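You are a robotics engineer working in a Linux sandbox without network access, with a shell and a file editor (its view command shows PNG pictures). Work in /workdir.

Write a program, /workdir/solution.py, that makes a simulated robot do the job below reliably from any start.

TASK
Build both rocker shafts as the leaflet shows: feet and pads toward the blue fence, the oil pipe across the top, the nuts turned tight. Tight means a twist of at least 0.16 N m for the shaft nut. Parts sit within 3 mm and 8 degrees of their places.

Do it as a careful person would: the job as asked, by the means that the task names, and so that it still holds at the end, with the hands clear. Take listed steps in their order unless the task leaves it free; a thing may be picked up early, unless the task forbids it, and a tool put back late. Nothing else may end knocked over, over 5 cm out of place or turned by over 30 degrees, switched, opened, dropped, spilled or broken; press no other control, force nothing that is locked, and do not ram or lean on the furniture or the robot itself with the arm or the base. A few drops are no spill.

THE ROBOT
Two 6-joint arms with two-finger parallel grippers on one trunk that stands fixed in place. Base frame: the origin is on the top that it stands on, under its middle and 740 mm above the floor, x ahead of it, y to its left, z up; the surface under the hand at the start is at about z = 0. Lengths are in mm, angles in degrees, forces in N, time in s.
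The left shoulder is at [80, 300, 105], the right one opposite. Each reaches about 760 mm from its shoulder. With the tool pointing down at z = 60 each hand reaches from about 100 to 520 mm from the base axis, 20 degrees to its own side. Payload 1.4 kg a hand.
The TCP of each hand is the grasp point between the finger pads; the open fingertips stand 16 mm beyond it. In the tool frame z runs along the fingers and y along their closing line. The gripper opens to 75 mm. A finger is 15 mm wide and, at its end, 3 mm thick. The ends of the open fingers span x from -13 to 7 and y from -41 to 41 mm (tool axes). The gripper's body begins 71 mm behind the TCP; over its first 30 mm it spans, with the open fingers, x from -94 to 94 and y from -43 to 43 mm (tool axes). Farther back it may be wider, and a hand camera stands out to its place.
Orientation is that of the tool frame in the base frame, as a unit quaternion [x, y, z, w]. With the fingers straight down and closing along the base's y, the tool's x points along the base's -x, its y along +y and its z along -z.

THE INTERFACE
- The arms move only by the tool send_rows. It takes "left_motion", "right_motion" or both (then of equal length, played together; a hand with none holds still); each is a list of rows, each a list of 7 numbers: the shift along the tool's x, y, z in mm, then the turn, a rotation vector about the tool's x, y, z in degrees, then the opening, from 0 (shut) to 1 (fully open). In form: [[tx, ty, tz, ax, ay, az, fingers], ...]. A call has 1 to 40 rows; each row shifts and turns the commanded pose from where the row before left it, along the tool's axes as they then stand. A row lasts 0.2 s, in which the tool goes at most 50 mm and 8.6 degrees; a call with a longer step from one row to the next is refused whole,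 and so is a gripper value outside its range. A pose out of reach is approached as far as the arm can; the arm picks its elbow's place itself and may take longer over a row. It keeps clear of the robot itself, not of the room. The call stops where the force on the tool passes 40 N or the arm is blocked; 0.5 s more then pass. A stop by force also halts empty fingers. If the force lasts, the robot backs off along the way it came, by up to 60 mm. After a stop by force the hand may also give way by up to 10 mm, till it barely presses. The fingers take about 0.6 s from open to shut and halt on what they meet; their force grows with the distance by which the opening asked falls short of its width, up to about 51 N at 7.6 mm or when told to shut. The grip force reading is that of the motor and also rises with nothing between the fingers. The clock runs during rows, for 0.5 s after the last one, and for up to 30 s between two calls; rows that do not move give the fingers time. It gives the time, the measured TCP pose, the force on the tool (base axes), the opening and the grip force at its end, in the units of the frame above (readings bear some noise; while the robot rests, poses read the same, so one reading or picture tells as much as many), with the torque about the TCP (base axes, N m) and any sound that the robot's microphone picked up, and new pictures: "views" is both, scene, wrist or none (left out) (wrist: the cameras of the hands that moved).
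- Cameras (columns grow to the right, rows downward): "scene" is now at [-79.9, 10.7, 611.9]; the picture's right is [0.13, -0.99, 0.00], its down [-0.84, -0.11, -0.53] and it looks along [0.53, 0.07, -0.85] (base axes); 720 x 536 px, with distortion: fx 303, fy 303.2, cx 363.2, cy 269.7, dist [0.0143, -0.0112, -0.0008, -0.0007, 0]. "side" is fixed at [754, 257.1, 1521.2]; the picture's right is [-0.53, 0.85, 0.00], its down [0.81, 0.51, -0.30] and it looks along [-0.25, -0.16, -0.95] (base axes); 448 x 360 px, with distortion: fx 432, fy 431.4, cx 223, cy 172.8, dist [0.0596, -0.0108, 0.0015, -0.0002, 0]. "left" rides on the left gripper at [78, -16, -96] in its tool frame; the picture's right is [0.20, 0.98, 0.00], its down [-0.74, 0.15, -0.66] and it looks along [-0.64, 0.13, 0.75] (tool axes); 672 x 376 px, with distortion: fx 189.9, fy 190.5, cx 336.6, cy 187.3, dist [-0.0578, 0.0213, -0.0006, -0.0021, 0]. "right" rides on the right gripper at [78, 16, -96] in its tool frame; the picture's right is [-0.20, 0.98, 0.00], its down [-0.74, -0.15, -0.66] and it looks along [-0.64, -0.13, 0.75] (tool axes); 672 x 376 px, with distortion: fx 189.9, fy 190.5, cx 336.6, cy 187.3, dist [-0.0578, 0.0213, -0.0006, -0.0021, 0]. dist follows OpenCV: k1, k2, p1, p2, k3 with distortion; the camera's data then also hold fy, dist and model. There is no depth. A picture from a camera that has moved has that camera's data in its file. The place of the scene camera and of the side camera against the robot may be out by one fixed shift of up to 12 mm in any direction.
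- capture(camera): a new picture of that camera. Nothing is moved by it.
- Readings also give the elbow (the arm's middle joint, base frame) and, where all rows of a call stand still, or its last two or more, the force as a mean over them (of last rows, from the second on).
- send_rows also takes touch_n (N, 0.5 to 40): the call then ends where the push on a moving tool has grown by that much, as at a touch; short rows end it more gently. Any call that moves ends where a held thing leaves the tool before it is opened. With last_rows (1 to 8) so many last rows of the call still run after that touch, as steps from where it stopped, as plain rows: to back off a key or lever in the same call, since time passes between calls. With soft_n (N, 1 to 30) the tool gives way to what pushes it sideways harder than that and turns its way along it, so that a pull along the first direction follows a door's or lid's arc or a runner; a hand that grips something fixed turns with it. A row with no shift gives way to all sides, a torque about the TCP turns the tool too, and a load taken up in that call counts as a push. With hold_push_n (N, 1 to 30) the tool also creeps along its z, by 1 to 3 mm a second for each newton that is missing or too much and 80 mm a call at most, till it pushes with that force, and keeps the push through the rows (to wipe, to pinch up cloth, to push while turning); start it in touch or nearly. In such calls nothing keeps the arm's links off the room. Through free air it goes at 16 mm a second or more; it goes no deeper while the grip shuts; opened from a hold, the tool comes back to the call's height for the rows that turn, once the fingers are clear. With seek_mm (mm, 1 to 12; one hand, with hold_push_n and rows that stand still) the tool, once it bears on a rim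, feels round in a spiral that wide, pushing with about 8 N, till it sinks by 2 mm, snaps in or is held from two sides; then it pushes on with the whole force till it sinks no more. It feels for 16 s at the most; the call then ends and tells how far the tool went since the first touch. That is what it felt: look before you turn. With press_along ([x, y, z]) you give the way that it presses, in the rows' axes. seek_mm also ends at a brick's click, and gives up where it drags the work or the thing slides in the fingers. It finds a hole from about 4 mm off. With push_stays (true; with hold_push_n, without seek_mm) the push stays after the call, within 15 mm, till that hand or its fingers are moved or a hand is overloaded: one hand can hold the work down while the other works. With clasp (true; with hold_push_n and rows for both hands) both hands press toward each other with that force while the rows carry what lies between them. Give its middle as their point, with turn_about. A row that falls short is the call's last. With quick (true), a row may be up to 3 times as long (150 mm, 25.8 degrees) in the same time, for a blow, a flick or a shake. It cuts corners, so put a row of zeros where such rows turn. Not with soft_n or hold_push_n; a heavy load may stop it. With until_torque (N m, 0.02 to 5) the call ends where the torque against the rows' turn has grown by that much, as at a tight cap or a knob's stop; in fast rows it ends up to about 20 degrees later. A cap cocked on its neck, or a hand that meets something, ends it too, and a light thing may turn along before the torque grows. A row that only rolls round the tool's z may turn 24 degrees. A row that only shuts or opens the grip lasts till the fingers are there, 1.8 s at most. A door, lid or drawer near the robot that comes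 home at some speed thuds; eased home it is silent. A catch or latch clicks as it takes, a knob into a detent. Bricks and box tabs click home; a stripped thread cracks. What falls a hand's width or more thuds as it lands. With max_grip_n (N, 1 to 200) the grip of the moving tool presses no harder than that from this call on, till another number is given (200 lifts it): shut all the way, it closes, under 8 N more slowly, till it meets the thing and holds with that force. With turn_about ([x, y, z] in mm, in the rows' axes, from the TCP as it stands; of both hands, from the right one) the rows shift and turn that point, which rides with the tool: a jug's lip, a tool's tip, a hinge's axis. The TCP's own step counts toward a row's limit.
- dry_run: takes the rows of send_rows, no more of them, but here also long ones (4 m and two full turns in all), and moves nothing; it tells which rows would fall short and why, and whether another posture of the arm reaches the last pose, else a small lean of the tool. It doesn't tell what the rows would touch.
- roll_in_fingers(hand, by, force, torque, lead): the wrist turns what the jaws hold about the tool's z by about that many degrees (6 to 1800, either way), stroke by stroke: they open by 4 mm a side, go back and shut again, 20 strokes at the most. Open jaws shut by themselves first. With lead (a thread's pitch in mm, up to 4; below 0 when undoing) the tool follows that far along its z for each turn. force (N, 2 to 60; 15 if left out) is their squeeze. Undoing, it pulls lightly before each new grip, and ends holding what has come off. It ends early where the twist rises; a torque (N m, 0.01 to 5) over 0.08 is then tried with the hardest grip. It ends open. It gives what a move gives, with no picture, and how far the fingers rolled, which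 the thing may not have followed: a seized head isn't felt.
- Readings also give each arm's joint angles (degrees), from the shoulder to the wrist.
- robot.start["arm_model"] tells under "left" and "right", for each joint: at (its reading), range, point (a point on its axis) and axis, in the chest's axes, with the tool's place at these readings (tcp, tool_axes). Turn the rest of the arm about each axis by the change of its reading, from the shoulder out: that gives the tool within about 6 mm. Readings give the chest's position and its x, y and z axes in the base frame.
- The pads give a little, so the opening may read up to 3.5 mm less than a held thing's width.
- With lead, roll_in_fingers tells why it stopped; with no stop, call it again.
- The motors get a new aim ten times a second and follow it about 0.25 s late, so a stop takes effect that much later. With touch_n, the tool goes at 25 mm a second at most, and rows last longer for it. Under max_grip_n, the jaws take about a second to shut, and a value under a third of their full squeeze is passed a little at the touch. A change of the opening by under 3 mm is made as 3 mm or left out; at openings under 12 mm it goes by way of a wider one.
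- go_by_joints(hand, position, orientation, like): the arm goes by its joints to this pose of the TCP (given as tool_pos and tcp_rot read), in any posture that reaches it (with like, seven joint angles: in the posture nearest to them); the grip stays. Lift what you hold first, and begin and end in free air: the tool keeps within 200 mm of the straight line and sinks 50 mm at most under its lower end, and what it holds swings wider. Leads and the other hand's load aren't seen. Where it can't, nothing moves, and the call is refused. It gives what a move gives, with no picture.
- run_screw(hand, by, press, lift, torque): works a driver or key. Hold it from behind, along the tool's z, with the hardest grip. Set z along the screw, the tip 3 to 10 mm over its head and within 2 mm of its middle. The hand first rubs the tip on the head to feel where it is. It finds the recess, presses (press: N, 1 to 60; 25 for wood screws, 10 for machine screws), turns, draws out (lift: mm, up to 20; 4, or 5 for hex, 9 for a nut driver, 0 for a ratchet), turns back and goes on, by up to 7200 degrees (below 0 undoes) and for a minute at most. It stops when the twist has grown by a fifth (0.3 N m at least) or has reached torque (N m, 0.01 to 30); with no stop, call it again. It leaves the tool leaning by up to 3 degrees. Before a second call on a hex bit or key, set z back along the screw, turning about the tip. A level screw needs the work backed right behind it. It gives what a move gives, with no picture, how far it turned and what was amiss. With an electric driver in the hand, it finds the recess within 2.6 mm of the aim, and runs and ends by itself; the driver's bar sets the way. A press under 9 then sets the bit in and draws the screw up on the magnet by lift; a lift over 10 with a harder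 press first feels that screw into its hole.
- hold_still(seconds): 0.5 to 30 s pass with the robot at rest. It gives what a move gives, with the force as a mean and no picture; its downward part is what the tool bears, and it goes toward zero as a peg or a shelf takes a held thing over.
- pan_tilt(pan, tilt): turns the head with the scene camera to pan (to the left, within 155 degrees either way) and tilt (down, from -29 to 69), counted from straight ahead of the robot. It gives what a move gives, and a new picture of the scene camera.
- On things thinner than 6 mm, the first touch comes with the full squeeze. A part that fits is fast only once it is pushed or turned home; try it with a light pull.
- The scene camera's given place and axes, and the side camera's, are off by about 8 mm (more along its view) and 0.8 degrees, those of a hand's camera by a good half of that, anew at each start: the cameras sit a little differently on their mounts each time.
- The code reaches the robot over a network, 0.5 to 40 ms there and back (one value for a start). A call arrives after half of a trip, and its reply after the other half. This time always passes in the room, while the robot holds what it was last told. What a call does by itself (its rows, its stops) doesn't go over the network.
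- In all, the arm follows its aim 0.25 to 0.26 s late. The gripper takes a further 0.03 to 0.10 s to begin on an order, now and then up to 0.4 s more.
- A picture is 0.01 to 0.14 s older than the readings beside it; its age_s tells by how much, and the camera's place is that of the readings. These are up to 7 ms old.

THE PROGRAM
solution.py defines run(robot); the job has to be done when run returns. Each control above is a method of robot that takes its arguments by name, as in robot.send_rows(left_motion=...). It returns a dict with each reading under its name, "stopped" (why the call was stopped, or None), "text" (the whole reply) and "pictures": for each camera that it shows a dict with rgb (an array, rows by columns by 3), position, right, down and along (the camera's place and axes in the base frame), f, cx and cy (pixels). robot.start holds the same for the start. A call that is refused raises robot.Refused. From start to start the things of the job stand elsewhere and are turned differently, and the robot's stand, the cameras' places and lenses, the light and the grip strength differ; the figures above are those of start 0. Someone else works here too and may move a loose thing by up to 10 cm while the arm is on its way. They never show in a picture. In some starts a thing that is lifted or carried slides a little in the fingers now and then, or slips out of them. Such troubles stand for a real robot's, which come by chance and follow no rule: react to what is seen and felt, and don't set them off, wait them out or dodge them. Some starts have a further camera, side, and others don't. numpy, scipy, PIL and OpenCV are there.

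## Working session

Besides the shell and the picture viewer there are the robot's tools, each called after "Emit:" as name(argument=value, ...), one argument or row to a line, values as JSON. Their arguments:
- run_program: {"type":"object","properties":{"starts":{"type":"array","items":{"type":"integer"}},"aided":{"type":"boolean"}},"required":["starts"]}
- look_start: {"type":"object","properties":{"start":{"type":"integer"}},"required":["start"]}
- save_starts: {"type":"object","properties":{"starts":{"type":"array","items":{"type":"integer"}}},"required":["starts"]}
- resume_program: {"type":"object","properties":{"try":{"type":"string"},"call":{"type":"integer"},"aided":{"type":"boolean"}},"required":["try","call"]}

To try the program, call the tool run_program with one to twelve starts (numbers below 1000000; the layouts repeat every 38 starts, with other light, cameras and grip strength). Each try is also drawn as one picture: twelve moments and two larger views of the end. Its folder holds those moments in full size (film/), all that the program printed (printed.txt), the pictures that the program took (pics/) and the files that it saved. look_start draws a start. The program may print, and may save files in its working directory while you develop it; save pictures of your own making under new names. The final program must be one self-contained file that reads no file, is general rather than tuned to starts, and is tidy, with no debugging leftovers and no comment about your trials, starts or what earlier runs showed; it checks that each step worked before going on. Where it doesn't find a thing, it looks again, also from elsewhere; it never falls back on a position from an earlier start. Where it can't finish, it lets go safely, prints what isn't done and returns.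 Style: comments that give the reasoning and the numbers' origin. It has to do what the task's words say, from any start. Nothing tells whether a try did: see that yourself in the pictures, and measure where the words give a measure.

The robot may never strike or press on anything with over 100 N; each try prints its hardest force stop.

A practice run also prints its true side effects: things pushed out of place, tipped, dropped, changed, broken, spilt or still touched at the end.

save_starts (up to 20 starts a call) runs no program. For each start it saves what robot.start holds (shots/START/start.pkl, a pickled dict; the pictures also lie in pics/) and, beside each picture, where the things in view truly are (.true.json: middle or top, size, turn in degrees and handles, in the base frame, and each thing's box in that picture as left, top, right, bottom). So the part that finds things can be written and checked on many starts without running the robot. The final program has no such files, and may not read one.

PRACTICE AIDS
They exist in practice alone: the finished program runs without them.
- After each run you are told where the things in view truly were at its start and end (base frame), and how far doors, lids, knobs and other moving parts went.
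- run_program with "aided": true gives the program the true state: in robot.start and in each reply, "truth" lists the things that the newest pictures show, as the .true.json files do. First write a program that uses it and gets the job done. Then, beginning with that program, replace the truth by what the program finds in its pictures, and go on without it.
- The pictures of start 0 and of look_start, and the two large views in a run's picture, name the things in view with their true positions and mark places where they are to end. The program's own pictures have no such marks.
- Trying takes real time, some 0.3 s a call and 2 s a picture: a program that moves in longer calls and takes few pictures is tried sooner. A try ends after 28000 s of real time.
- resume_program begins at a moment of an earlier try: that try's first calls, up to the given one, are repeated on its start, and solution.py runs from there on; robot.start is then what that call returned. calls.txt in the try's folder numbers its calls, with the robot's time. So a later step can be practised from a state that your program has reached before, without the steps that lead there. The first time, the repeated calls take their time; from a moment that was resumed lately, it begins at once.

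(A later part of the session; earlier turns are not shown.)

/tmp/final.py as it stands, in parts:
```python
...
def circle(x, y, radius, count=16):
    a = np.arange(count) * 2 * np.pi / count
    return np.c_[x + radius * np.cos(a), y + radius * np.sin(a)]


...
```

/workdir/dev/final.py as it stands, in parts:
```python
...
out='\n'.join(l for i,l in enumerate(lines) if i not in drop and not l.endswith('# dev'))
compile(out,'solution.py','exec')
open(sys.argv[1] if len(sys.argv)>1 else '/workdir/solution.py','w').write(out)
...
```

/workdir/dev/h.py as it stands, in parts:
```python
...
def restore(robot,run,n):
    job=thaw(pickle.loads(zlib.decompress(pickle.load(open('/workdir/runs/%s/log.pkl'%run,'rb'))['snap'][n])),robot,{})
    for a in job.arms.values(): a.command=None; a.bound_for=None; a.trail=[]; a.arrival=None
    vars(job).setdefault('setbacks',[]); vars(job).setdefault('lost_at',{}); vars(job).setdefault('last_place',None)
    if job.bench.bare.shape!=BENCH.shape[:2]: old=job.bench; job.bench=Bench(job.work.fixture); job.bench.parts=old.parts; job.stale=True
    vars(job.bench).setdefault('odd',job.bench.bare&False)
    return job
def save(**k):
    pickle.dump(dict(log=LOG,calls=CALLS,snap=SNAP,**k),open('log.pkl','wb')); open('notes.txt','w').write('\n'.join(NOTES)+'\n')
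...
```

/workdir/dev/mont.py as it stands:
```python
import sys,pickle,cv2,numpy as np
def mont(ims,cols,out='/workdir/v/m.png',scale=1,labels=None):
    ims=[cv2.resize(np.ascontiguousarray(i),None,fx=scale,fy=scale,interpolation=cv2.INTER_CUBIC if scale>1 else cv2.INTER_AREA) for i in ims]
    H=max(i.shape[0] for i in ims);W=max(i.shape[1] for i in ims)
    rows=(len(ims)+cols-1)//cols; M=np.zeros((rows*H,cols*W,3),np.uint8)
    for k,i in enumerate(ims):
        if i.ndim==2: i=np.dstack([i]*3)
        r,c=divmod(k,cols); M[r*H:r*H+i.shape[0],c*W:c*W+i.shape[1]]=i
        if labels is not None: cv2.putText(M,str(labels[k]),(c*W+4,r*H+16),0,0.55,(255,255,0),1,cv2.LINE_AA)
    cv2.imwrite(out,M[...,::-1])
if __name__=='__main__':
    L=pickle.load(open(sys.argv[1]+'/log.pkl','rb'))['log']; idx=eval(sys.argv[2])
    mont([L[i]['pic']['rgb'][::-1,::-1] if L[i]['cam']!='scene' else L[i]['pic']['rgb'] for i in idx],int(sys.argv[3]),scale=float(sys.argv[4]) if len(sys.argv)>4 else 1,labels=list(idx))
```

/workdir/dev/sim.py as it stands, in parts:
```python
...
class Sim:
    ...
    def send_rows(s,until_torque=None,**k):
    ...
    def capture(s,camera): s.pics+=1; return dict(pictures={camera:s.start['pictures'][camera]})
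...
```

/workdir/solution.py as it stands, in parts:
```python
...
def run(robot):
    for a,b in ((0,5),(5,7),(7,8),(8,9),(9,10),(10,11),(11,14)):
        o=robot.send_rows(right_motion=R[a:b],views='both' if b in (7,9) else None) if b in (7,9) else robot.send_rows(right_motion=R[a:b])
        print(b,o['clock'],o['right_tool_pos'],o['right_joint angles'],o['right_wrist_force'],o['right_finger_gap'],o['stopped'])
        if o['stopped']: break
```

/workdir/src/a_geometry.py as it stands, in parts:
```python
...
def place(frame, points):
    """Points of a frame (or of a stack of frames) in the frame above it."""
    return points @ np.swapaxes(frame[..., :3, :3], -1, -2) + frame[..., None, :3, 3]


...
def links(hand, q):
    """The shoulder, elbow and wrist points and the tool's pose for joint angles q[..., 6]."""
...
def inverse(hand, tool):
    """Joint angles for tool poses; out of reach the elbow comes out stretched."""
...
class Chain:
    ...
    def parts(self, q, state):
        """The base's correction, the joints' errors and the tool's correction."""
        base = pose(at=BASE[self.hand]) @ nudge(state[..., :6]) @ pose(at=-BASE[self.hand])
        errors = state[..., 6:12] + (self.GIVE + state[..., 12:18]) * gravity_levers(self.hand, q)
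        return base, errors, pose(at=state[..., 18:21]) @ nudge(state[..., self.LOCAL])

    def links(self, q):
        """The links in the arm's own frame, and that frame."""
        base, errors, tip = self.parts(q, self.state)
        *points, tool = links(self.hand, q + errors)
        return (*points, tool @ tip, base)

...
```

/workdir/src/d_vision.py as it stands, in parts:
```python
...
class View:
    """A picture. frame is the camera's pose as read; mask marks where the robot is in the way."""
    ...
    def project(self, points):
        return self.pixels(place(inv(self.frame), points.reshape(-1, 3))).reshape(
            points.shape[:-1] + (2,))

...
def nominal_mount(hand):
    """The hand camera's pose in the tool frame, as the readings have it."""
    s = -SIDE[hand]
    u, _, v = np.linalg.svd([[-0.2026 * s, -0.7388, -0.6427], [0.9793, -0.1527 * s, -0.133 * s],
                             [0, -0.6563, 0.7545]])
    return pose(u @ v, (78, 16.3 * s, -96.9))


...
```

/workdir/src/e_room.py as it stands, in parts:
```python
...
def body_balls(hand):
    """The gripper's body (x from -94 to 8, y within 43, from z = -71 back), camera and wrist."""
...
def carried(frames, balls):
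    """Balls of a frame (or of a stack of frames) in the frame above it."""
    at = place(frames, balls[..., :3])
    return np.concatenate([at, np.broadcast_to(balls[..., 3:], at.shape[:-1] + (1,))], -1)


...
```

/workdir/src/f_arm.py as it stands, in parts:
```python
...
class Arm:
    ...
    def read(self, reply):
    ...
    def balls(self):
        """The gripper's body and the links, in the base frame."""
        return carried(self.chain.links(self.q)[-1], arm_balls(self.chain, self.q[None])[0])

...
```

View /workdir/v/m.png

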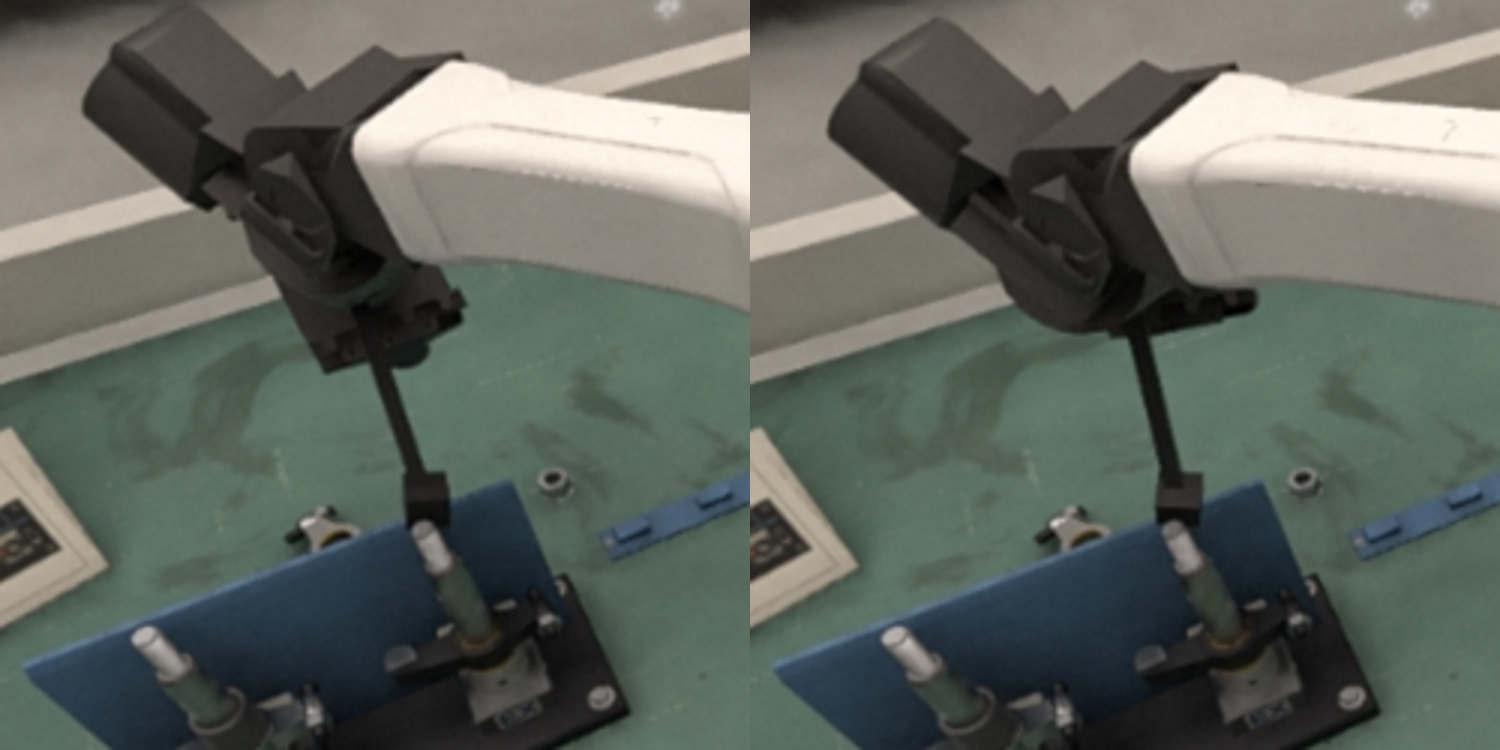

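```bash
cd /workdir/dev; export OMP_NUM_THREADS=1; cat > t46.py <<'E'
from lib import *
from PIL import Image
outs=[]
for n in (360,362):
    js=json.load(open(f'../runs/038_start229/pics/{n}_scene.json')); jr=json.load(open(f'../runs/038_start229/pics/{n}_right.json'))
    print(jr)
    js['rgb']=np.array(Image.open(f'../runs/038_start229/pics/{n}_scene.png').convert('RGB'))
    jr['rgb']=np.array(Image.open(f'../runs/038_start229/pics/{n}_right.png').convert('RGB'))
    v=View(js); c=View(jr).frame
    tool=c@inv(nominal_mount('right'))
    im=cv2.resize(js['rgb'],None,fx=3,fy=3,interpolation=cv2.INTER_CUBIC)
    def dot(p,col,r=4):
        px=(v.project(np.array([p],float))[0]+.5)*3; cv2.circle(im,(int(px[0]),int(px[1])),r,col,-1)
    for k in range(0,81,10): dot(c[:3,3]-k*c[:3,2],(255,255,0),2)
    dot(c[:3,3],(255,0,0))
    for b in carried(tool,body_balls('right')): dot(b[:3],(0,255,255),2)
    dot((354,-12,176),(0,255,0))
    print(c[:3,3],c[:3,2],tool)
    outs.append(im[300:1050,180:930])
Image.fromarray(np.hstack(outs)).save('../v/m.png')
E
python t46.py
```

```text
{'position': [409.1, -23.9, 212.0], 'right': [0.0952, 0.9875, 0.1254], 'down': [-0.0604, -0.12, 0.991], 'along': [0.9936, -0.1019, 0.0482], 'f': 189.9, 'cx': 336.6, 'cy': 187.3, 'fy': 190.5, 'dist': [-0.0578, 0.0213, -0.0006, -0.0021, 0], 'model': 'radial', 'age_s': 0.031}
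[409.1 -23.9 212. ] [ 0.99 -0.1   0.05] [[ -0.61  -0.03   0.79 533.9 ]
 [ -0.05   1.     0.   -36.42]
 [ -0.79  -0.04  -0.61 214.58]
 [  0.     0.     0.     1.  ]]
{'position': [388.7, -39.7, 190.1], 'right': [0.3546, 0.9344, 0.0338], 'down': [-0.175, 0.0309, 0.9841], 'along': [0.9185, -0.3549, 0.1745], 'f': 189.9, 'cx': 336.6, 'cy': 187.3, 'fy': 190.5, 'dist': [-0.0578, 0.0213, -0.0006, -0.0021, 0], 'model': 'radial', 'age_s': 0.027}
[388.7 -39.7 190.1] [ 0.92 -0.35  0.17] [[ -0.53   0.25   0.81 504.44]
 [  0.02   0.96  -0.29 -84.46]
 [ -0.85  -0.14  -0.51 208.55]
 [  0.     0.     0.     1.  ]]
```

View /workdir/v/m.png

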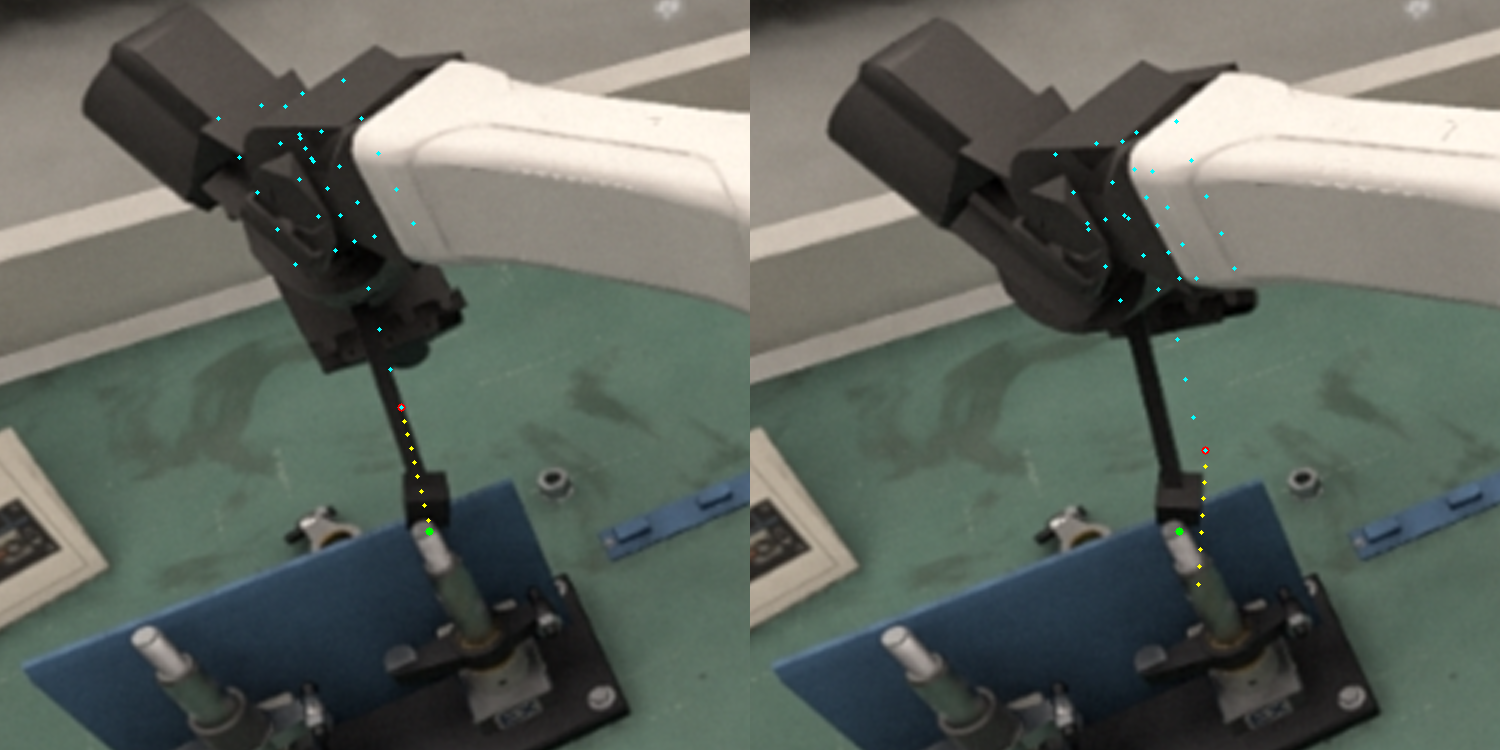

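```bash
cd /workdir/dev; export OMP_NUM_THREADS=1; cat > t46.py <<'E'
from lib import *
from PIL import Image
exec(compile(open('h.py').read(),'h.py','exec'))
import subprocess
print(subprocess.getoutput("grep -n -B12 -A3 TROUBLE ../runs/037_start229/notes.txt | cut -c1-200"))
E
python t46.py; cat h.py | head -120; sed -n 1,255p ../src/a_geometry.py | grep -n "class Chain" 
```

```text
197- 293 p70  lookout left 0.84 64.41
198- 296 p71    fixture [ 0.  -0.   0.1  0.1  0.   0.1] 0.67 193
199- 296 p71    seated sleeve 82.00 [ 0.2  0.2 -0.1  0. ] 0.61 28 colour 0.00
200- 296 p71  SNAP 296 7 clock [622.2]
201- 296 p71  plan sleeve [15]
202- 296 p71    chosen 15.10 right [ 657.9 -104.1] pitch 45 heading -0.00 to [353.7 -12.3] -0.20 drop 0.00
203- 301 p72    see sleeve [ 0.   0.  -0.  -0.  -0.   0.   5.5 -1.5  0. ] 0.85 colour 0.00
204- 307 p73    see sleeve [ 1.2 -0.7  0.9  0.  -0.   0.  -0.4  2.3  0. ] 0.86 colour False
205- 311 p73    grasp off [ 4.3  0.3 -0.4  0.1  0.8 -0. ]
206- 312 p73    gap 26.70
207- 314 p74    load [-0.9 -0.   0.8  0.1  0.3  0. ] 0.83 7.31 slid [ 0. -0. -0. -0. -0.  0.] 0.83 6.97
208- 315 p74  STOP stopped in row 11 (right hand): the force on the tool passed its limit at 41 N (the readings are from after the stop); the commanded pose is now the measured one
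209: 316 p74  TROUBLE the right arm was stopped: stopped in row 11 (right hand): the force on the tool passed its limit at 41 N (the readings are from after the stop); the commanded pose is now the me
210- 323 p74    set down [-2.3  0.3 -0.2 -0.  -0.  -0. ]
211- 340 p79    found pip(258,-31)1.46 ped(262,146)1.15 ped(222,-268)1.07 exh(280,292)1.07 was(441,-249)1.04 was(440,-311)1.00 sle(653,-106)0.63 nut(558,64)0.50
212- 340 p79    found pip(257,-33)1.47 ped(261,144)1.14 ped(221,-269)1.08 was(439,-251)1.05 exh(279,290)1.05 was(439,-313)1.04 sle(652,-107)0.62 nut(556,62)0.50

# ---- dev harness
import pickle,time,io,zlib,traceback
np.set_printoptions(suppress=True,linewidth=200,precision=1)
LOG=[]; CALLS=[]; NOTES=[]; SNAP={}
def note(*a,fit=None,parts=None):
    if parts is not None and hasattr(parts[0],'log'):
        l=parts[0].log; l['mask']=np.packbits(parts[0].mask); l['frame']=parts[0].frame.copy(); l['tag']+=' find'
        l['px']=np.vstack([np.zeros((0,2))]+[parts[0].project(place(p.frame,p.kind.shape.points[::2])) for p in parts[1]]); l['found']=[(p.kind.name,p.frame,p.trust,p.features) for p in parts[1]]
    s=' '.join('%.2f'%x if isinstance(x,(float,np.floating)) else str(x) for x in a)
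    NOTES.append('%4d p%-3d %s'%(CALLS[-1]['n'] if CALLS else 0,len(LOG)-1,s))
    if fit is not None and hasattr(fit.view,'log'):
        l=fit.view.log; l['px']=np.vstack([l.get('px',np.zeros((0,2))),fit.visible(fit.x)[1]]); l['tag']=(l['tag']+' '+str(a[0]).strip())[:28]
def look(self):
    p=self.robot.capture(camera=self.hand)['pictures'][self.hand]
    v=View(p); v.cover_gripper(self.mount,self.gap); v.frame=self.tool@self.mount
    p=dict(p); p['jpg']=cv2.imencode('.webp',p.pop('rgb'),[cv2.IMWRITE_WEBP_QUALITY,101])[1]
    LOG.append(dict(cam=self.hand,h=self.hand,tag='',pic=p,frame=v.frame.copy(),mount=self.mount,gap=self.gap,q=self.q.copy(),n=CALLS[-1]['n'],
       chain=dict(vars(self.chain)),kind=self.kind and self.kind.name,hold=self.hold)); v.log=LOG[-1]
    return v
Arm.look=look
class Spy:
    def __init__(s,robot,n=0): s.r=robot; s.start=robot.start; s.Refused=robot.Refused; s.n=n
    def __getattr__(s,name):
        def call(**k):
            out=getattr(s.r,name)(**k); s.n+=name!='dry_run'
            CALLS.append(dict(n=s.n,name=name,args=k,out={a:b for a,b in out.items() if a!='pictures'}))
            if out.get('stopped'): note('STOP',out['stopped'])
            if 'scene' in out.get('pictures',{}):
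                p=dict(out['pictures']['scene']); p['jpg']=cv2.imencode('.webp',p.pop('rgb'),[cv2.IMWRITE_WEBP_QUALITY,101])[1]; LOG.append(dict(cam='scene',tag='scene',pic=p,n=s.n))
            return out
        return call
_send=Arm.send
def send(self,commands,**o):
    try: return _send(self,commands,**o)
    finally: CALLS[-1].update(h=self.hand,cmds=np.array(commands),motors=self.motors.copy(),tool=self.tool)
Arm.send=send
CLS=lambda:{k:v for k,v in globals().items() if isinstance(v,type) and v.__module__==Arm.__module__}
def freeze(o):
    if isinstance(o,Kind): return ('@kind',o.name)
    if isinstance(o,Spy): return ('@robot',)
    if type(o).__name__ in CLS(): return ('@obj',type(o).__name__,id(o),{k:freeze(v) for k,v in vars(o).items() if k not in ('tones','slants','rgb','log')})
    if isinstance(o,list): return [freeze(x) for x in o]
    if isinstance(o,dict): return {freeze(k):freeze(v) for k,v in o.items()}
    return o.copy() if isinstance(o,np.ndarray) else o
def thaw(o,robot,seen):
    if isinstance(o,tuple) and o and isinstance(o[0],str) and o[0][:1]=='@':
        if o[0]=='@kind': return [k for k in KINDS if k.name==o[1]][0]
        if o[0]=='@robot': return robot
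        if o[2] not in seen: seen[o[2]]=x=object.__new__(CLS()[o[1]]); vars(x).update({k:thaw(v,robot,seen) for k,v in o[3].items()})
        return seen[o[2]]
    if isinstance(o,list): return [thaw(x,robot,seen) for x in o]
    if isinstance(o,dict): return {thaw(k,robot,seen):thaw(v,robot,seen) for k,v in o.items()}
    return o
def snap(job): SNAP[job.robot.n]=zlib.compress(pickle.dumps(freeze(job)),1); note('SNAP',job.robot.n,len(job.work.fitted),'clock',[c['out']['clock'] for c in CALLS if 'clock' in c['out']][-1:])
def restore(robot,run,n):
    job=thaw(pickle.loads(zlib.decompress(pickle.load(open('/workdir/runs/%s/log.pkl'%run,'rb'))['snap'][n])),robot,{})
    for a in job.arms.values(): a.command=None; a.bound_for=None; a.trail=[]; a.arrival=None
    vars(job).setdefault('setbacks',[]); vars(job).setdefault('lost_at',{}); vars(job).setdefault('last_place',None)
    if job.bench.bare.shape!=BENCH.shape[:2]: old=job.bench; job.bench=Bench(job.work.fixture); job.bench.parts=old.parts; job.stale=True
    vars(job.bench).setdefault('odd',job.bench.bare&False)
    return job
def save(**k):
    pickle.dump(dict(log=LOG,calls=CALLS,snap=SNAP,**k),open('log.pkl','wb')); open('notes.txt','w').write('\n'.join(NOTES)+'\n')
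_head=Job.head_view
def head_view(s,*a):
    v=_head(s,*a); v.log=LOG[-1]; return v
Job.head_view=head_view
_step,_run,_check=Job.step,run,Job.check_rockers
UPTO=99; RESUME=None; JOB=[]
def step(s,kind,shaft):
    JOB[:]=[s]; s.asked=getattr(s,'asked',0)+1
    if s.asked<=len(s.work.fitted): return
    if vars(s).pop('stale',0): s.overlook(s.head_views())
    snap(s)
    if len(s.work.fitted)>=UPTO: raise Trouble('enough')
    _step(s,kind,shaft)
def check(s):
    if s.asked<len(s.work.fitted): return []
    snap(s); return _check(s)
Job.step,Job.check_rockers=step,check
def run(robot):
    spy=Spy(robot,RESUME[1] if RESUME else 0)
    if RESUME:
        Job.__init__=lambda s,r:vars(s).update(vars(restore(r,*RESUME)),asked=0); Job.prepare=lambda s:None
    try: _run(spy)
    except Exception: note('CRASH',traceback.format_exc()); raise
    finally: save(fixture=JOB and JOB[0].work.fixture,parts=JOB and [(p.kind.name,p.frame,p.trust) for p in JOB[0].bench.parts])
197:class Chain:
```

```bash
cd /workdir/dev; sed -n 95,255p ../src/a_geometry.py; export OMP_NUM_THREADS=1; cat > t46.py <<'E'
from lib import *
from PIL import Image
exec(compile(open('h.py').read(),'h.py','exec'))
j=restore(None,'037_start229',296); arm=j.arms['right']
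outs=[]
for n,q in ((360,[35.7, 32.2, 54.5, 47.1, 117.2, 21.2]),(362,[38.2, 23.8, 70.7, 43.9, 136.4, 29.9])):
    js=json.load(open(f'../runs/038_start229/pics/{n}_scene.json'))
    js['rgb']=np.array(Image.open(f'../runs/038_start229/pics/{n}_scene.png').convert('RGB'))
    v=View(js); v.frame=v.frame@j.head_error
    arm.q=np.array(q); tool=arm.tool; print(tool, tool@arm.mount)
    im=cv2.resize(js['rgb'],None,fx=2,fy=2,interpolation=cv2.INTER_CUBIC)
    def dot(p,col,r=4):
        px=(v.project(np.array([p],float))[0]+.5)*2; cv2.circle(im,(int(px[0]),int(px[1])),r,col,-1)
    for b in arm.balls(): dot(b[:3],(0,255,255),2)
    dot((tool@arm.mount)[:3,3],(255,0,0),3)
    dot(tool[:3,3],(255,255,0),3)
    dot(place(j.work.fixture,np.array([[65,0,STUD_TOP]]))[0],(0,255,0),2)
    outs.append(im[150:850,120:1000])
Image.fromarray(np.hstack(outs)).save('../v/m.png')
E
python t46.py
```

```text
    """Fingers down, then swung toward the heading by pitch: the closing line stays level."""
    return turn(2, heading) @ turn(1, 180.0 - np.asarray(pitch))


def heading_of(tool):
    """The way that the hand faces; the closing line lies across it."""
    return np.degrees(np.arctan2(-tool[..., 0, 1], tool[..., 1, 1]))


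def between(a, b, steps):
    """Poses on the straight way from a (left out) to b."""
    t = np.arange(1, steps + 1)[:, None] / steps
    swing = Rotation.from_rotvec(t * rotvec(a[:3, :3].T @ b[:3, :3]), degrees=True)
    return pose(a[:3, :3] @ swing.as_matrix(), a[:3, 3] + t * (b[:3, 3] - a[:3, 3]))


# ----------------------------------------------------------------------------
# The arm's kinematics, with the lengths that robot.start["arm_model"] gives.
# Joints: base yaw, shoulder, elbow, wrist pitch, wrist yaw, roll; the same signs for both arms.
# ----------------------------------------------------------------------------
SIDE = {"left": 1, "right": -1}
OTHER = {"left": "right", "right": "left"}
BASE = {hand: np.array([60.0, 300.0 * side, 0.0]) for hand, side in SIDE.items()}
SHOULDER = (20.0, 105.0)            # out from the base axis, and up
UPPER_ARM, FOREARM, WRIST = 264.0, 252.2, 74.0
FOREARM_CRANK = 13.76               # the forearm's line against the elbow's reading
TCP_FROM_WRIST = np.array([43.95, 0.0, 166.3])   # the fingers stand off the roll axis
JOINT_LOW = np.array([-148.0, -88, 2, -88, -88, -118])
JOINT_HIGH = np.array([148.0, 118, 175, 88, 88, 118])


def links(hand, q):
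    """The shoulder, elbow and wrist points and the tool's pose for joint angles q[..., 6]."""
    q = np.asarray(q, float)
    yaw = turn(2, q[..., 0])

    def along(angle, length):
        return (yaw @ turn(1, angle))[..., 2] * length

    shoulder = BASE[hand] + yaw @ np.array([SHOULDER[0], 0, SHOULDER[1]])
    elbow = shoulder + along(q[..., 1], UPPER_ARM)
    wrist = elbow + along(q[..., 1] + q[..., 2] - FOREARM_CRANK, FOREARM)
    pitch = q[..., 1:4].sum(-1)
    pivot = wrist + along(pitch, WRIST)
    rot = yaw @ turn(1, pitch) @ turn(0, q[..., 4]) @ turn(2, q[..., 5])
    return shoulder, elbow, wrist, pivot, pose(rot, pivot + rot @ TCP_FROM_WRIST)


def forward(hand, q):
    return links(hand, q)[-1]


def inverse(hand, tool):
    """Joint angles for tool poses; out of reach the elbow comes out stretched."""
    rot = tool[..., :3, :3]
    pivot = tool[..., :3, 3] - rot @ TCP_FROM_WRIST - BASE[hand]
    yaw = np.degrees(np.arctan2(pivot[..., 1], pivot[..., 0]))
    local = turn(2, -yaw) @ rot
    pitch = np.degrees(np.arctan2(local[..., 0, 2], local[..., 2, 2])) % 360
    side = -np.degrees(np.arcsin(np.clip(local[..., 1, 2], -1, 1)))
    roll = np.degrees(np.arctan2(local[..., 1, 0], local[..., 1, 1]))
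    radius = np.hypot(pivot[..., 0], pivot[..., 1])
    out = radius - SHOULDER[0] - WRIST * np.sin(np.radians(pitch))
    up = pivot[..., 2] - SHOULDER[1] - WRIST * np.cos(np.radians(pitch))
    cosine = (out ** 2 + up ** 2 - UPPER_ARM ** 2 - FOREARM ** 2) / (2 * UPPER_ARM * FOREARM)
    bend = np.arccos(np.clip(cosine, -1, 1))
    lean = np.degrees(np.arctan2(out, up)
                      - np.arctan2(FOREARM * np.sin(bend), UPPER_ARM + FOREARM * np.cos(bend)))
    elbow = np.degrees(bend) + FOREARM_CRANK
    return np.stack([yaw, lean, elbow, pitch - lean - elbow, side, roll], -1)


def leeway(q):
    """How many degrees the joints keep from the nearest limit."""
    angles = np.radians([q[..., 1], q[..., 1] + q[..., 2] - FOREARM_CRANK, q[..., 1:4].sum(-1)])
    radius = SHOULDER[0] + np.tensordot([UPPER_ARM, FOREARM, WRIST], np.sin(angles), 1)
    # A stretched elbow and a wrist over the base axis are singular, so they count as limits. So does
    # the fold of elbow and wrist from which dry_run tells that the arm would meet itself.
    return np.min([np.minimum(q - JOINT_LOW, JOINT_HIGH - q).min(-1), q[..., 2] - FOREARM_CRANK - 12,
                   (radius - 50) / 4, 167 - q[..., 2] - q[..., 3] / 2], 0)


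def gravity_levers(hand, q):
    """What gravity does at each joint, from rough link weights (in kg m)."""
    q = np.asarray(q, float)
    shoulder, elbow, wrist, pivot, tool = links(hand, q)
    yaw = turn(2, q[..., 0])
    across = yaw[..., 1]
    grip = pivot + tool[..., :3, :3] @ np.array([5.0, 0, 70])
    masses = [(1.4, (shoulder + elbow) / 2), (1.0, (elbow + wrist) / 2), (0.4, wrist),
              (0.4, pivot), (0.7, grip)]
    joints = [(shoulder, across, 0), (elbow, across, 1), (wrist, across, 3),
              (pivot, (yaw @ turn(1, q[..., 1:4].sum(-1)))[..., 0], 4), (pivot, tool[..., :3, 2], 4)]
    out = [sum(m * (np.cross(at - point, [0, 0, -1]) * axis).sum(-1) for m, at in masses[first:])
           for point, axis, first in joints]
    return np.stack([0 * out[0]] + out, -1) / 1000


# Roughly how many mm the fingertips travel for a degree of each joint.
JOINT_TRAVEL = np.array([7.0, 8, 7, 4.5, 3.2, 1.5])


class Chain:
    """Where an arm truly is for given joint readings: a Kalman filter fed by its own camera.

    The state is the base's error (6), the joints' offsets (6), their give under gravity (6), a
    shift of the tool (3) and a local rest (6) that fades as the arm moves on. The spreads are
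    those of fits to many views of the fixture; the wrist's offsets are by far the largest.
    """
    SPREAD = np.array([12, 12, 6, 0.6, 0.6, 2, 0.1, 0.3, 0.3, 3, 2, 4, 0.01, 0.2, 0.2, 2, 2, 2,
                       2, 1, 4, 0.6, 0.6, 0.6, 0.15, 0.15, 0.15])
    GIVE = np.array([0, 0.35, 0.2, 3, 4, 0])     # degrees per kg m
    LOCAL = slice(21, 27)

    def __init__(self, hand):
        self.hand = hand
        self.state, self.covariance = np.zeros(len(self.SPREAD)), np.diag(self.SPREAD ** 2)

    def parts(self, q, state):
        """The base's correction, the joints' errors and the tool's correction."""
        base = pose(at=BASE[self.hand]) @ nudge(state[..., :6]) @ pose(at=-BASE[self.hand])
        errors = state[..., 6:12] + (self.GIVE + state[..., 12:18]) * gravity_levers(self.hand, q)
        return base, errors, pose(at=state[..., 18:21]) @ nudge(state[..., self.LOCAL])

    def links(self, q):
        """The links in the arm's own frame, and that frame."""
        base, errors, tip = self.parts(q, self.state)
        *points, tool = links(self.hand, q + errors)
        return (*points, tool @ tip, base)

    def tool(self, q, state=None):
        base, errors, tip = self.parts(q, self.state if state is None else state)
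        return base @ forward(self.hand, q + errors) @ tip

    def solve(self, tool):
        """The joint readings that bring the tool to these poses."""
        base, _, tip = self.parts(np.zeros(6), self.state)
        true = inverse(self.hand, inv(base) @ tool @ inv(tip))
        return true - self.parts(true - self.state[6:12], self.state)[1]

    def slopes(self, q):
        return six(inv(self.tool(q)) @ self.tool(q, self.state + 0.01 * np.eye(len(self.state)))).T / 0.01

    def doubt(self, q):
        """The covariance of the tool's pose, as a nudge."""
        slopes = self.slopes(q)
        return slopes @ self.covariance @ slopes.T

    def learn(self, q, found, covariance):
        """Take in a picture's verdict: the tool's nudge and the covariance that is left of doubt."""
        doubt = self.doubt(q)
        gain = self.covariance @ self.slopes(q).T @ inv(doubt)
        self.state = self.state + gain @ found
        self.covariance = self.covariance - gain @ (doubt - covariance) @ gain.T

    def moved(self, distance):
        keep = np.ones(len(self.state))
        keep[self.LOCAL] = np.exp(-distance / 200)
        self.state = self.state * keep
        self.covariance = (self.covariance * np.outer(keep, keep)
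                           + np.diag((1 - keep ** 2) * self.SPREAD ** 2))
[[  -0.1    1.     0.2  438.3]
 [  -0.3    0.2   -0.9 -200.3]
 [  -0.9   -0.2    0.3  365.1]
 [   0.     0.     0.     1. ]] [[   1.    -0.2    0.1  420. ]
 [   0.2    0.8   -0.5 -135.3]
 [  -0.     0.5    0.8  257.9]
 [   0.     0.     0.     1. ]]
[[  -0.     1.     0.   371.7]
 [  -0.5    0.    -0.9 -199.8]
 [  -0.9   -0.     0.5  383.8]
 [   0.     0.     0.     1. ]] [[   1.    -0.1   -0.1  385.2]
 [   0.1    0.9   -0.3 -157.8]
 [   0.2    0.3    0.9  265.1]
 [   0.     0.     0.     1. ]]
```

View /workdir/v/m.png

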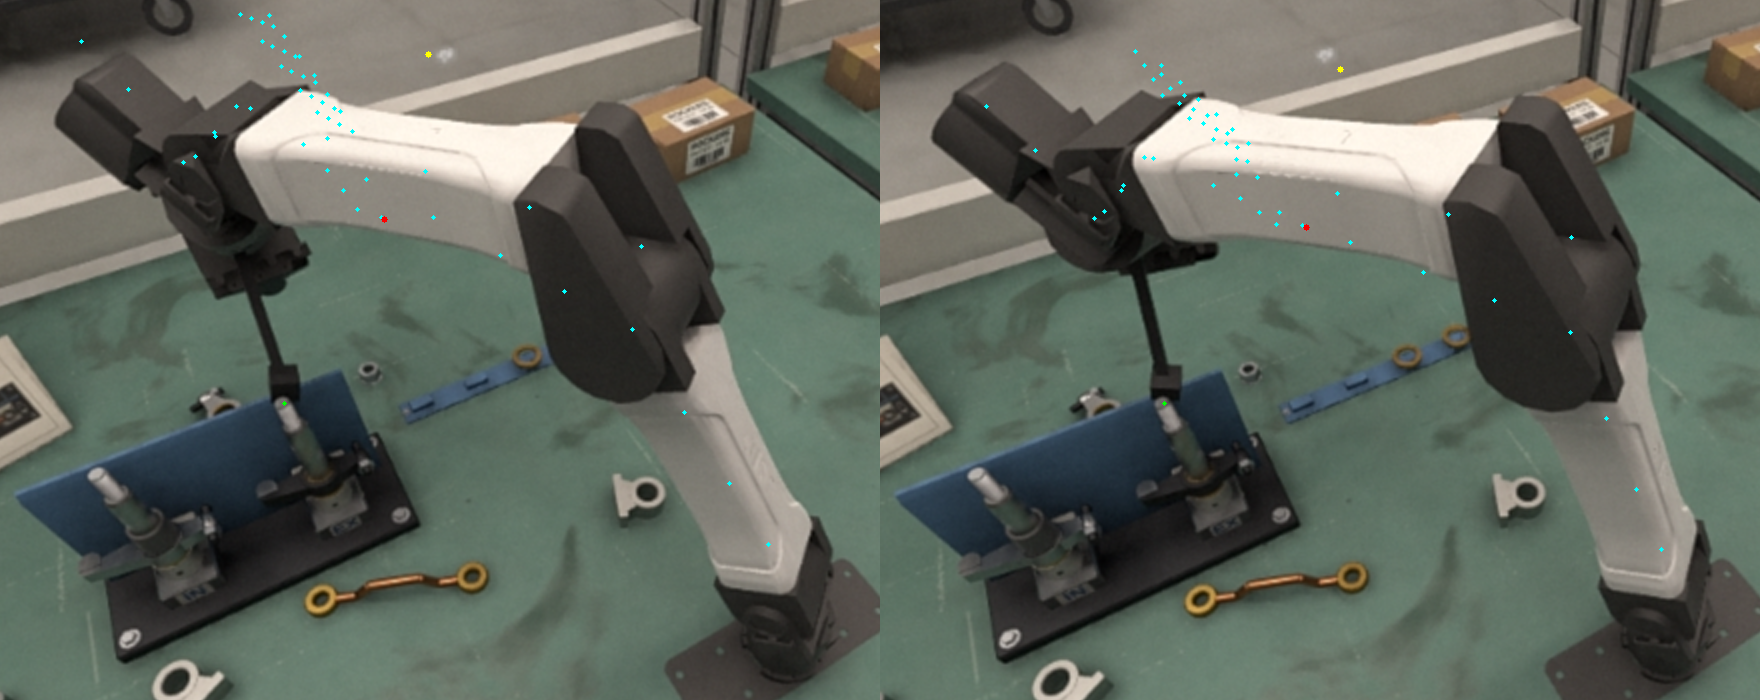

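```bash
cd /workdir/dev; export OMP_NUM_THREADS=1; python - <<'E'
s=open('t46.py').read()
s=s.replace("arm.q=np.array(q);","jr=json.load(open(f'../runs/038_start229/pics/{n}_right.json')); jr['rgb']=np.zeros((376,672,3),np.uint8); arm.q=inverse('right',View(jr).frame@inv(nominal_mount('right'))); print(arm.q, arm.chain.parts(arm.q,arm.chain.state)[1]);")
open('t46.py','w').write(s)
E
python t46.py
```

```text
[35.7 32.1 54.6 47.  27.3 21.1] [-0.   0.1 -0.1 -4.4 -0.7  2.1]
[[ -0.6  -0.    0.8 519.7]
 [  0.    1.    0.  -25.3]
 [ -0.8   0.   -0.6 226.8]
 [  0.    0.    0.    1. ]] [[  0.1  -0.1   1.  394.7]
 [  1.   -0.2  -0.1  -9.8]
 [  0.2   1.    0.1 213.9]
 [  0.    0.    0.    1. ]]
[38.2 23.8 70.9 43.8 46.6 29.9] [-0.   0.1 -0.1 -4.4 -0.7  2.1]
[[ -0.5   0.3   0.8 489.8]
 [  0.1   1.   -0.3 -73.5]
 [ -0.9  -0.   -0.5 218.7]
 [  0.    0.    0.    1. ]] [[  0.4  -0.2   0.9 375.8]
 [  0.9  -0.   -0.4 -25.3]
 [  0.1   1.    0.2 192. ]
 [  0.    0.    0.    1. ]]
```

View /workdir/v/m.png

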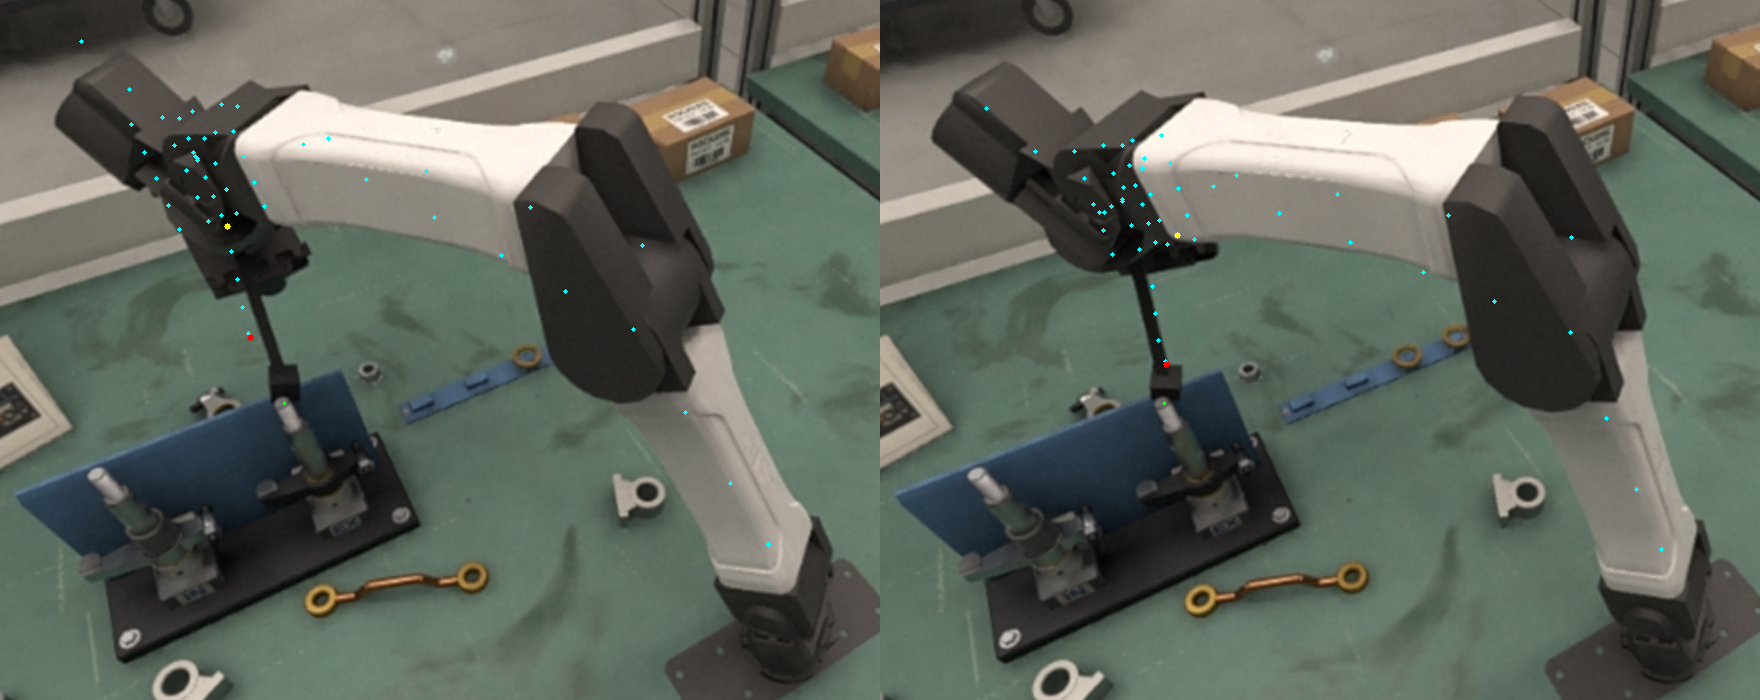

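```bash
cd /workdir/dev; export OMP_NUM_THREADS=1; cat > t46.py <<'E'
from lib import *
from PIL import Image
exec(compile(open('h.py').read(),'h.py','exec'))
j=restore(None,'037_start229',296); arm=j.arms['right']
outs=[]
for n in (360,362):
    js=json.load(open(f'../runs/038_start229/pics/{n}_scene.json')); print(js)
    js['rgb']=np.array(Image.open(f'../runs/038_start229/pics/{n}_scene.png').convert('RGB'))
    v=View(js); v.frame=v.frame@j.head_error
    jr=json.load(open(f'../runs/038_start229/pics/{n}_right.json')); jr['rgb']=np.zeros((376,672,3),np.uint8)
    arm.q=inverse('right',View(jr).frame@inv(nominal_mount('right')))
    tool=arm.tool; S=4
    im=cv2.resize((255*(js['rgb']/255)**0.6).astype(np.uint8),None,fx=S,fy=S,interpolation=cv2.INTER_CUBIC)
    def line(P,col):
        px=(v.project(np.array(P,float))+.5)*S; cv2.polylines(im,[px.astype(np.int32)],False,col,1)
        for p in px: cv2.circle(im,(int(p[0]),int(p[1])),3,col,-1)
    s,e,w,p,t,base=arm.chain.links(arm.q)
    line(place(base,np.array([s,e,w,p])),(255,0,0))
    line(place(tool,np.array([(-44,0,-166),(-44,0,-100)])),(0,255,0))
    line(place(tool,np.array([(8,-43,-80),(8,43,-80),(-94,43,-80),(-94,-43,-80),(8,-43,-80)])),(0,255,255))
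    line(place(tool,np.array([(0,0,-108),(78,16,-96)])),(255,255,0))
    line(place(tool,np.array([(0,0,-70),(0,0,0)])),(255,0,255))
    outs.append(im[S*90:S*300,S*70:S*290])
Image.fromarray(np.hstack(outs)).save('../v/m.png')
E
python t46.py; tail -12 ../runs/038_start229/calls.txt | cut -c1-200
```

```text
{'position': [-80.9, -45.8, 623.8], 'right': [-0.5013, -0.8653, 0.0], 'down': [-0.6637, 0.3845, -0.6416], 'along': [0.5552, -0.3217, -0.767], 'f': 370.4, 'cx': 363.2, 'cy': 269.7, 'fy': 370.6, 'dist': [0.0143, -0.0112, -0.0008, -0.0007, 0], 'model': 'radial', 'age_s': 0.021}
{'position': [-80.8, -45.8, 623.8], 'right': [-0.5013, -0.8652, 0.0001], 'down': [-0.6638, 0.3845, -0.6415], 'along': [0.555, -0.3217, -0.7671], 'f': 370.4, 'cx': 363.2, 'cy': 269.7, 'fy': 370.6, 'dist': [0.0143, -0.0112, -0.0008, -0.0007, 0], 'model': 'radial', 'age_s': 0.051}
310 648.7 s send_rows
311 649.8 s send_rows
312 651.3 s send_rows
313 653.9 s send_rows
314 653.9 s capture
315 655.4 s send_rows
316 656.3 s send_rows
317 657.1 s send_rows
318 657.8 s send_rows
319 658.5 s send_rows
320 659.3 s send_rows
321 660.4 s send_rows
```

View /workdir/v/m.png

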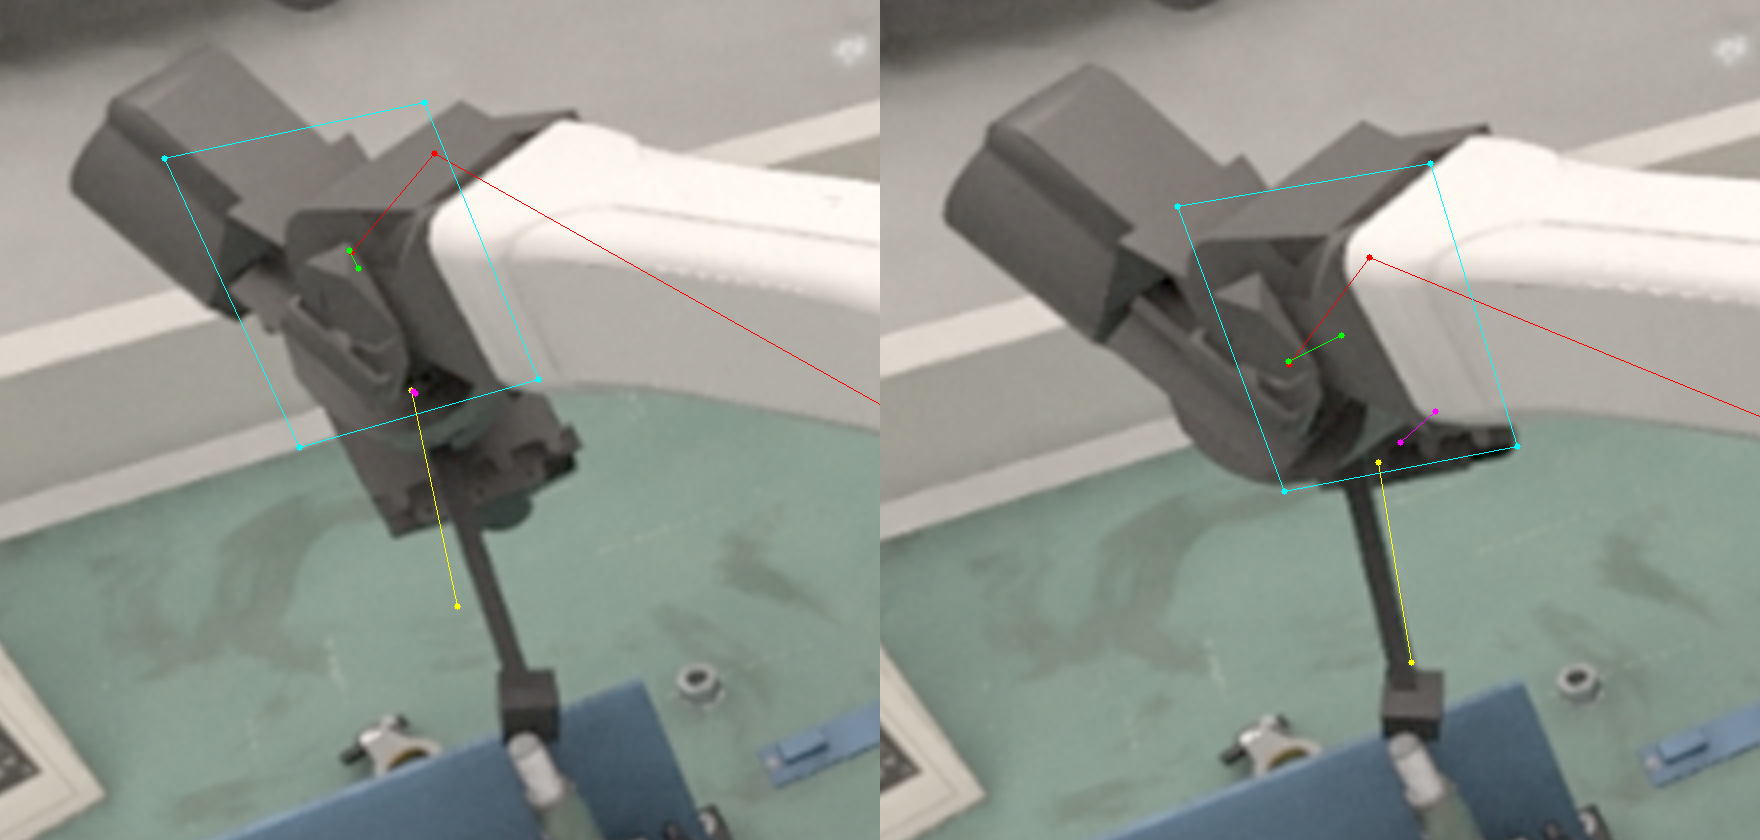

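```bash
cd /workdir; python - <<'E'
s=open('solution.py').read()
s=s[:s.index('def run')]+'''def run(robot):
    R2=np.array(R)
    def show(tag,o):
        o=robot.hold_still(seconds=1)
        robot.capture(camera='scene'); robot.capture(camera='right')
        print(tag,o['clock'],o['right_tool_pos'],o['right_joint angles'],o['right_wrist_force'],o['right_wrist_torque'],o['stopped'])
    show(0,None)
    for a,b in ((0,3),(3,4),(4,5),(5,6),(6,7),(7,8)):
        rows=[[*(r[:6]/6),0.0] for r in R2[a:b] for _ in range(6)]
        o=robot.send_rows(right_motion=[[float(x) for x in r] for r in rows])
        show(b,o)
        if o['stopped']: break
'''
open('solution.py','w').write(s)
E
```

```text
(no output)
```

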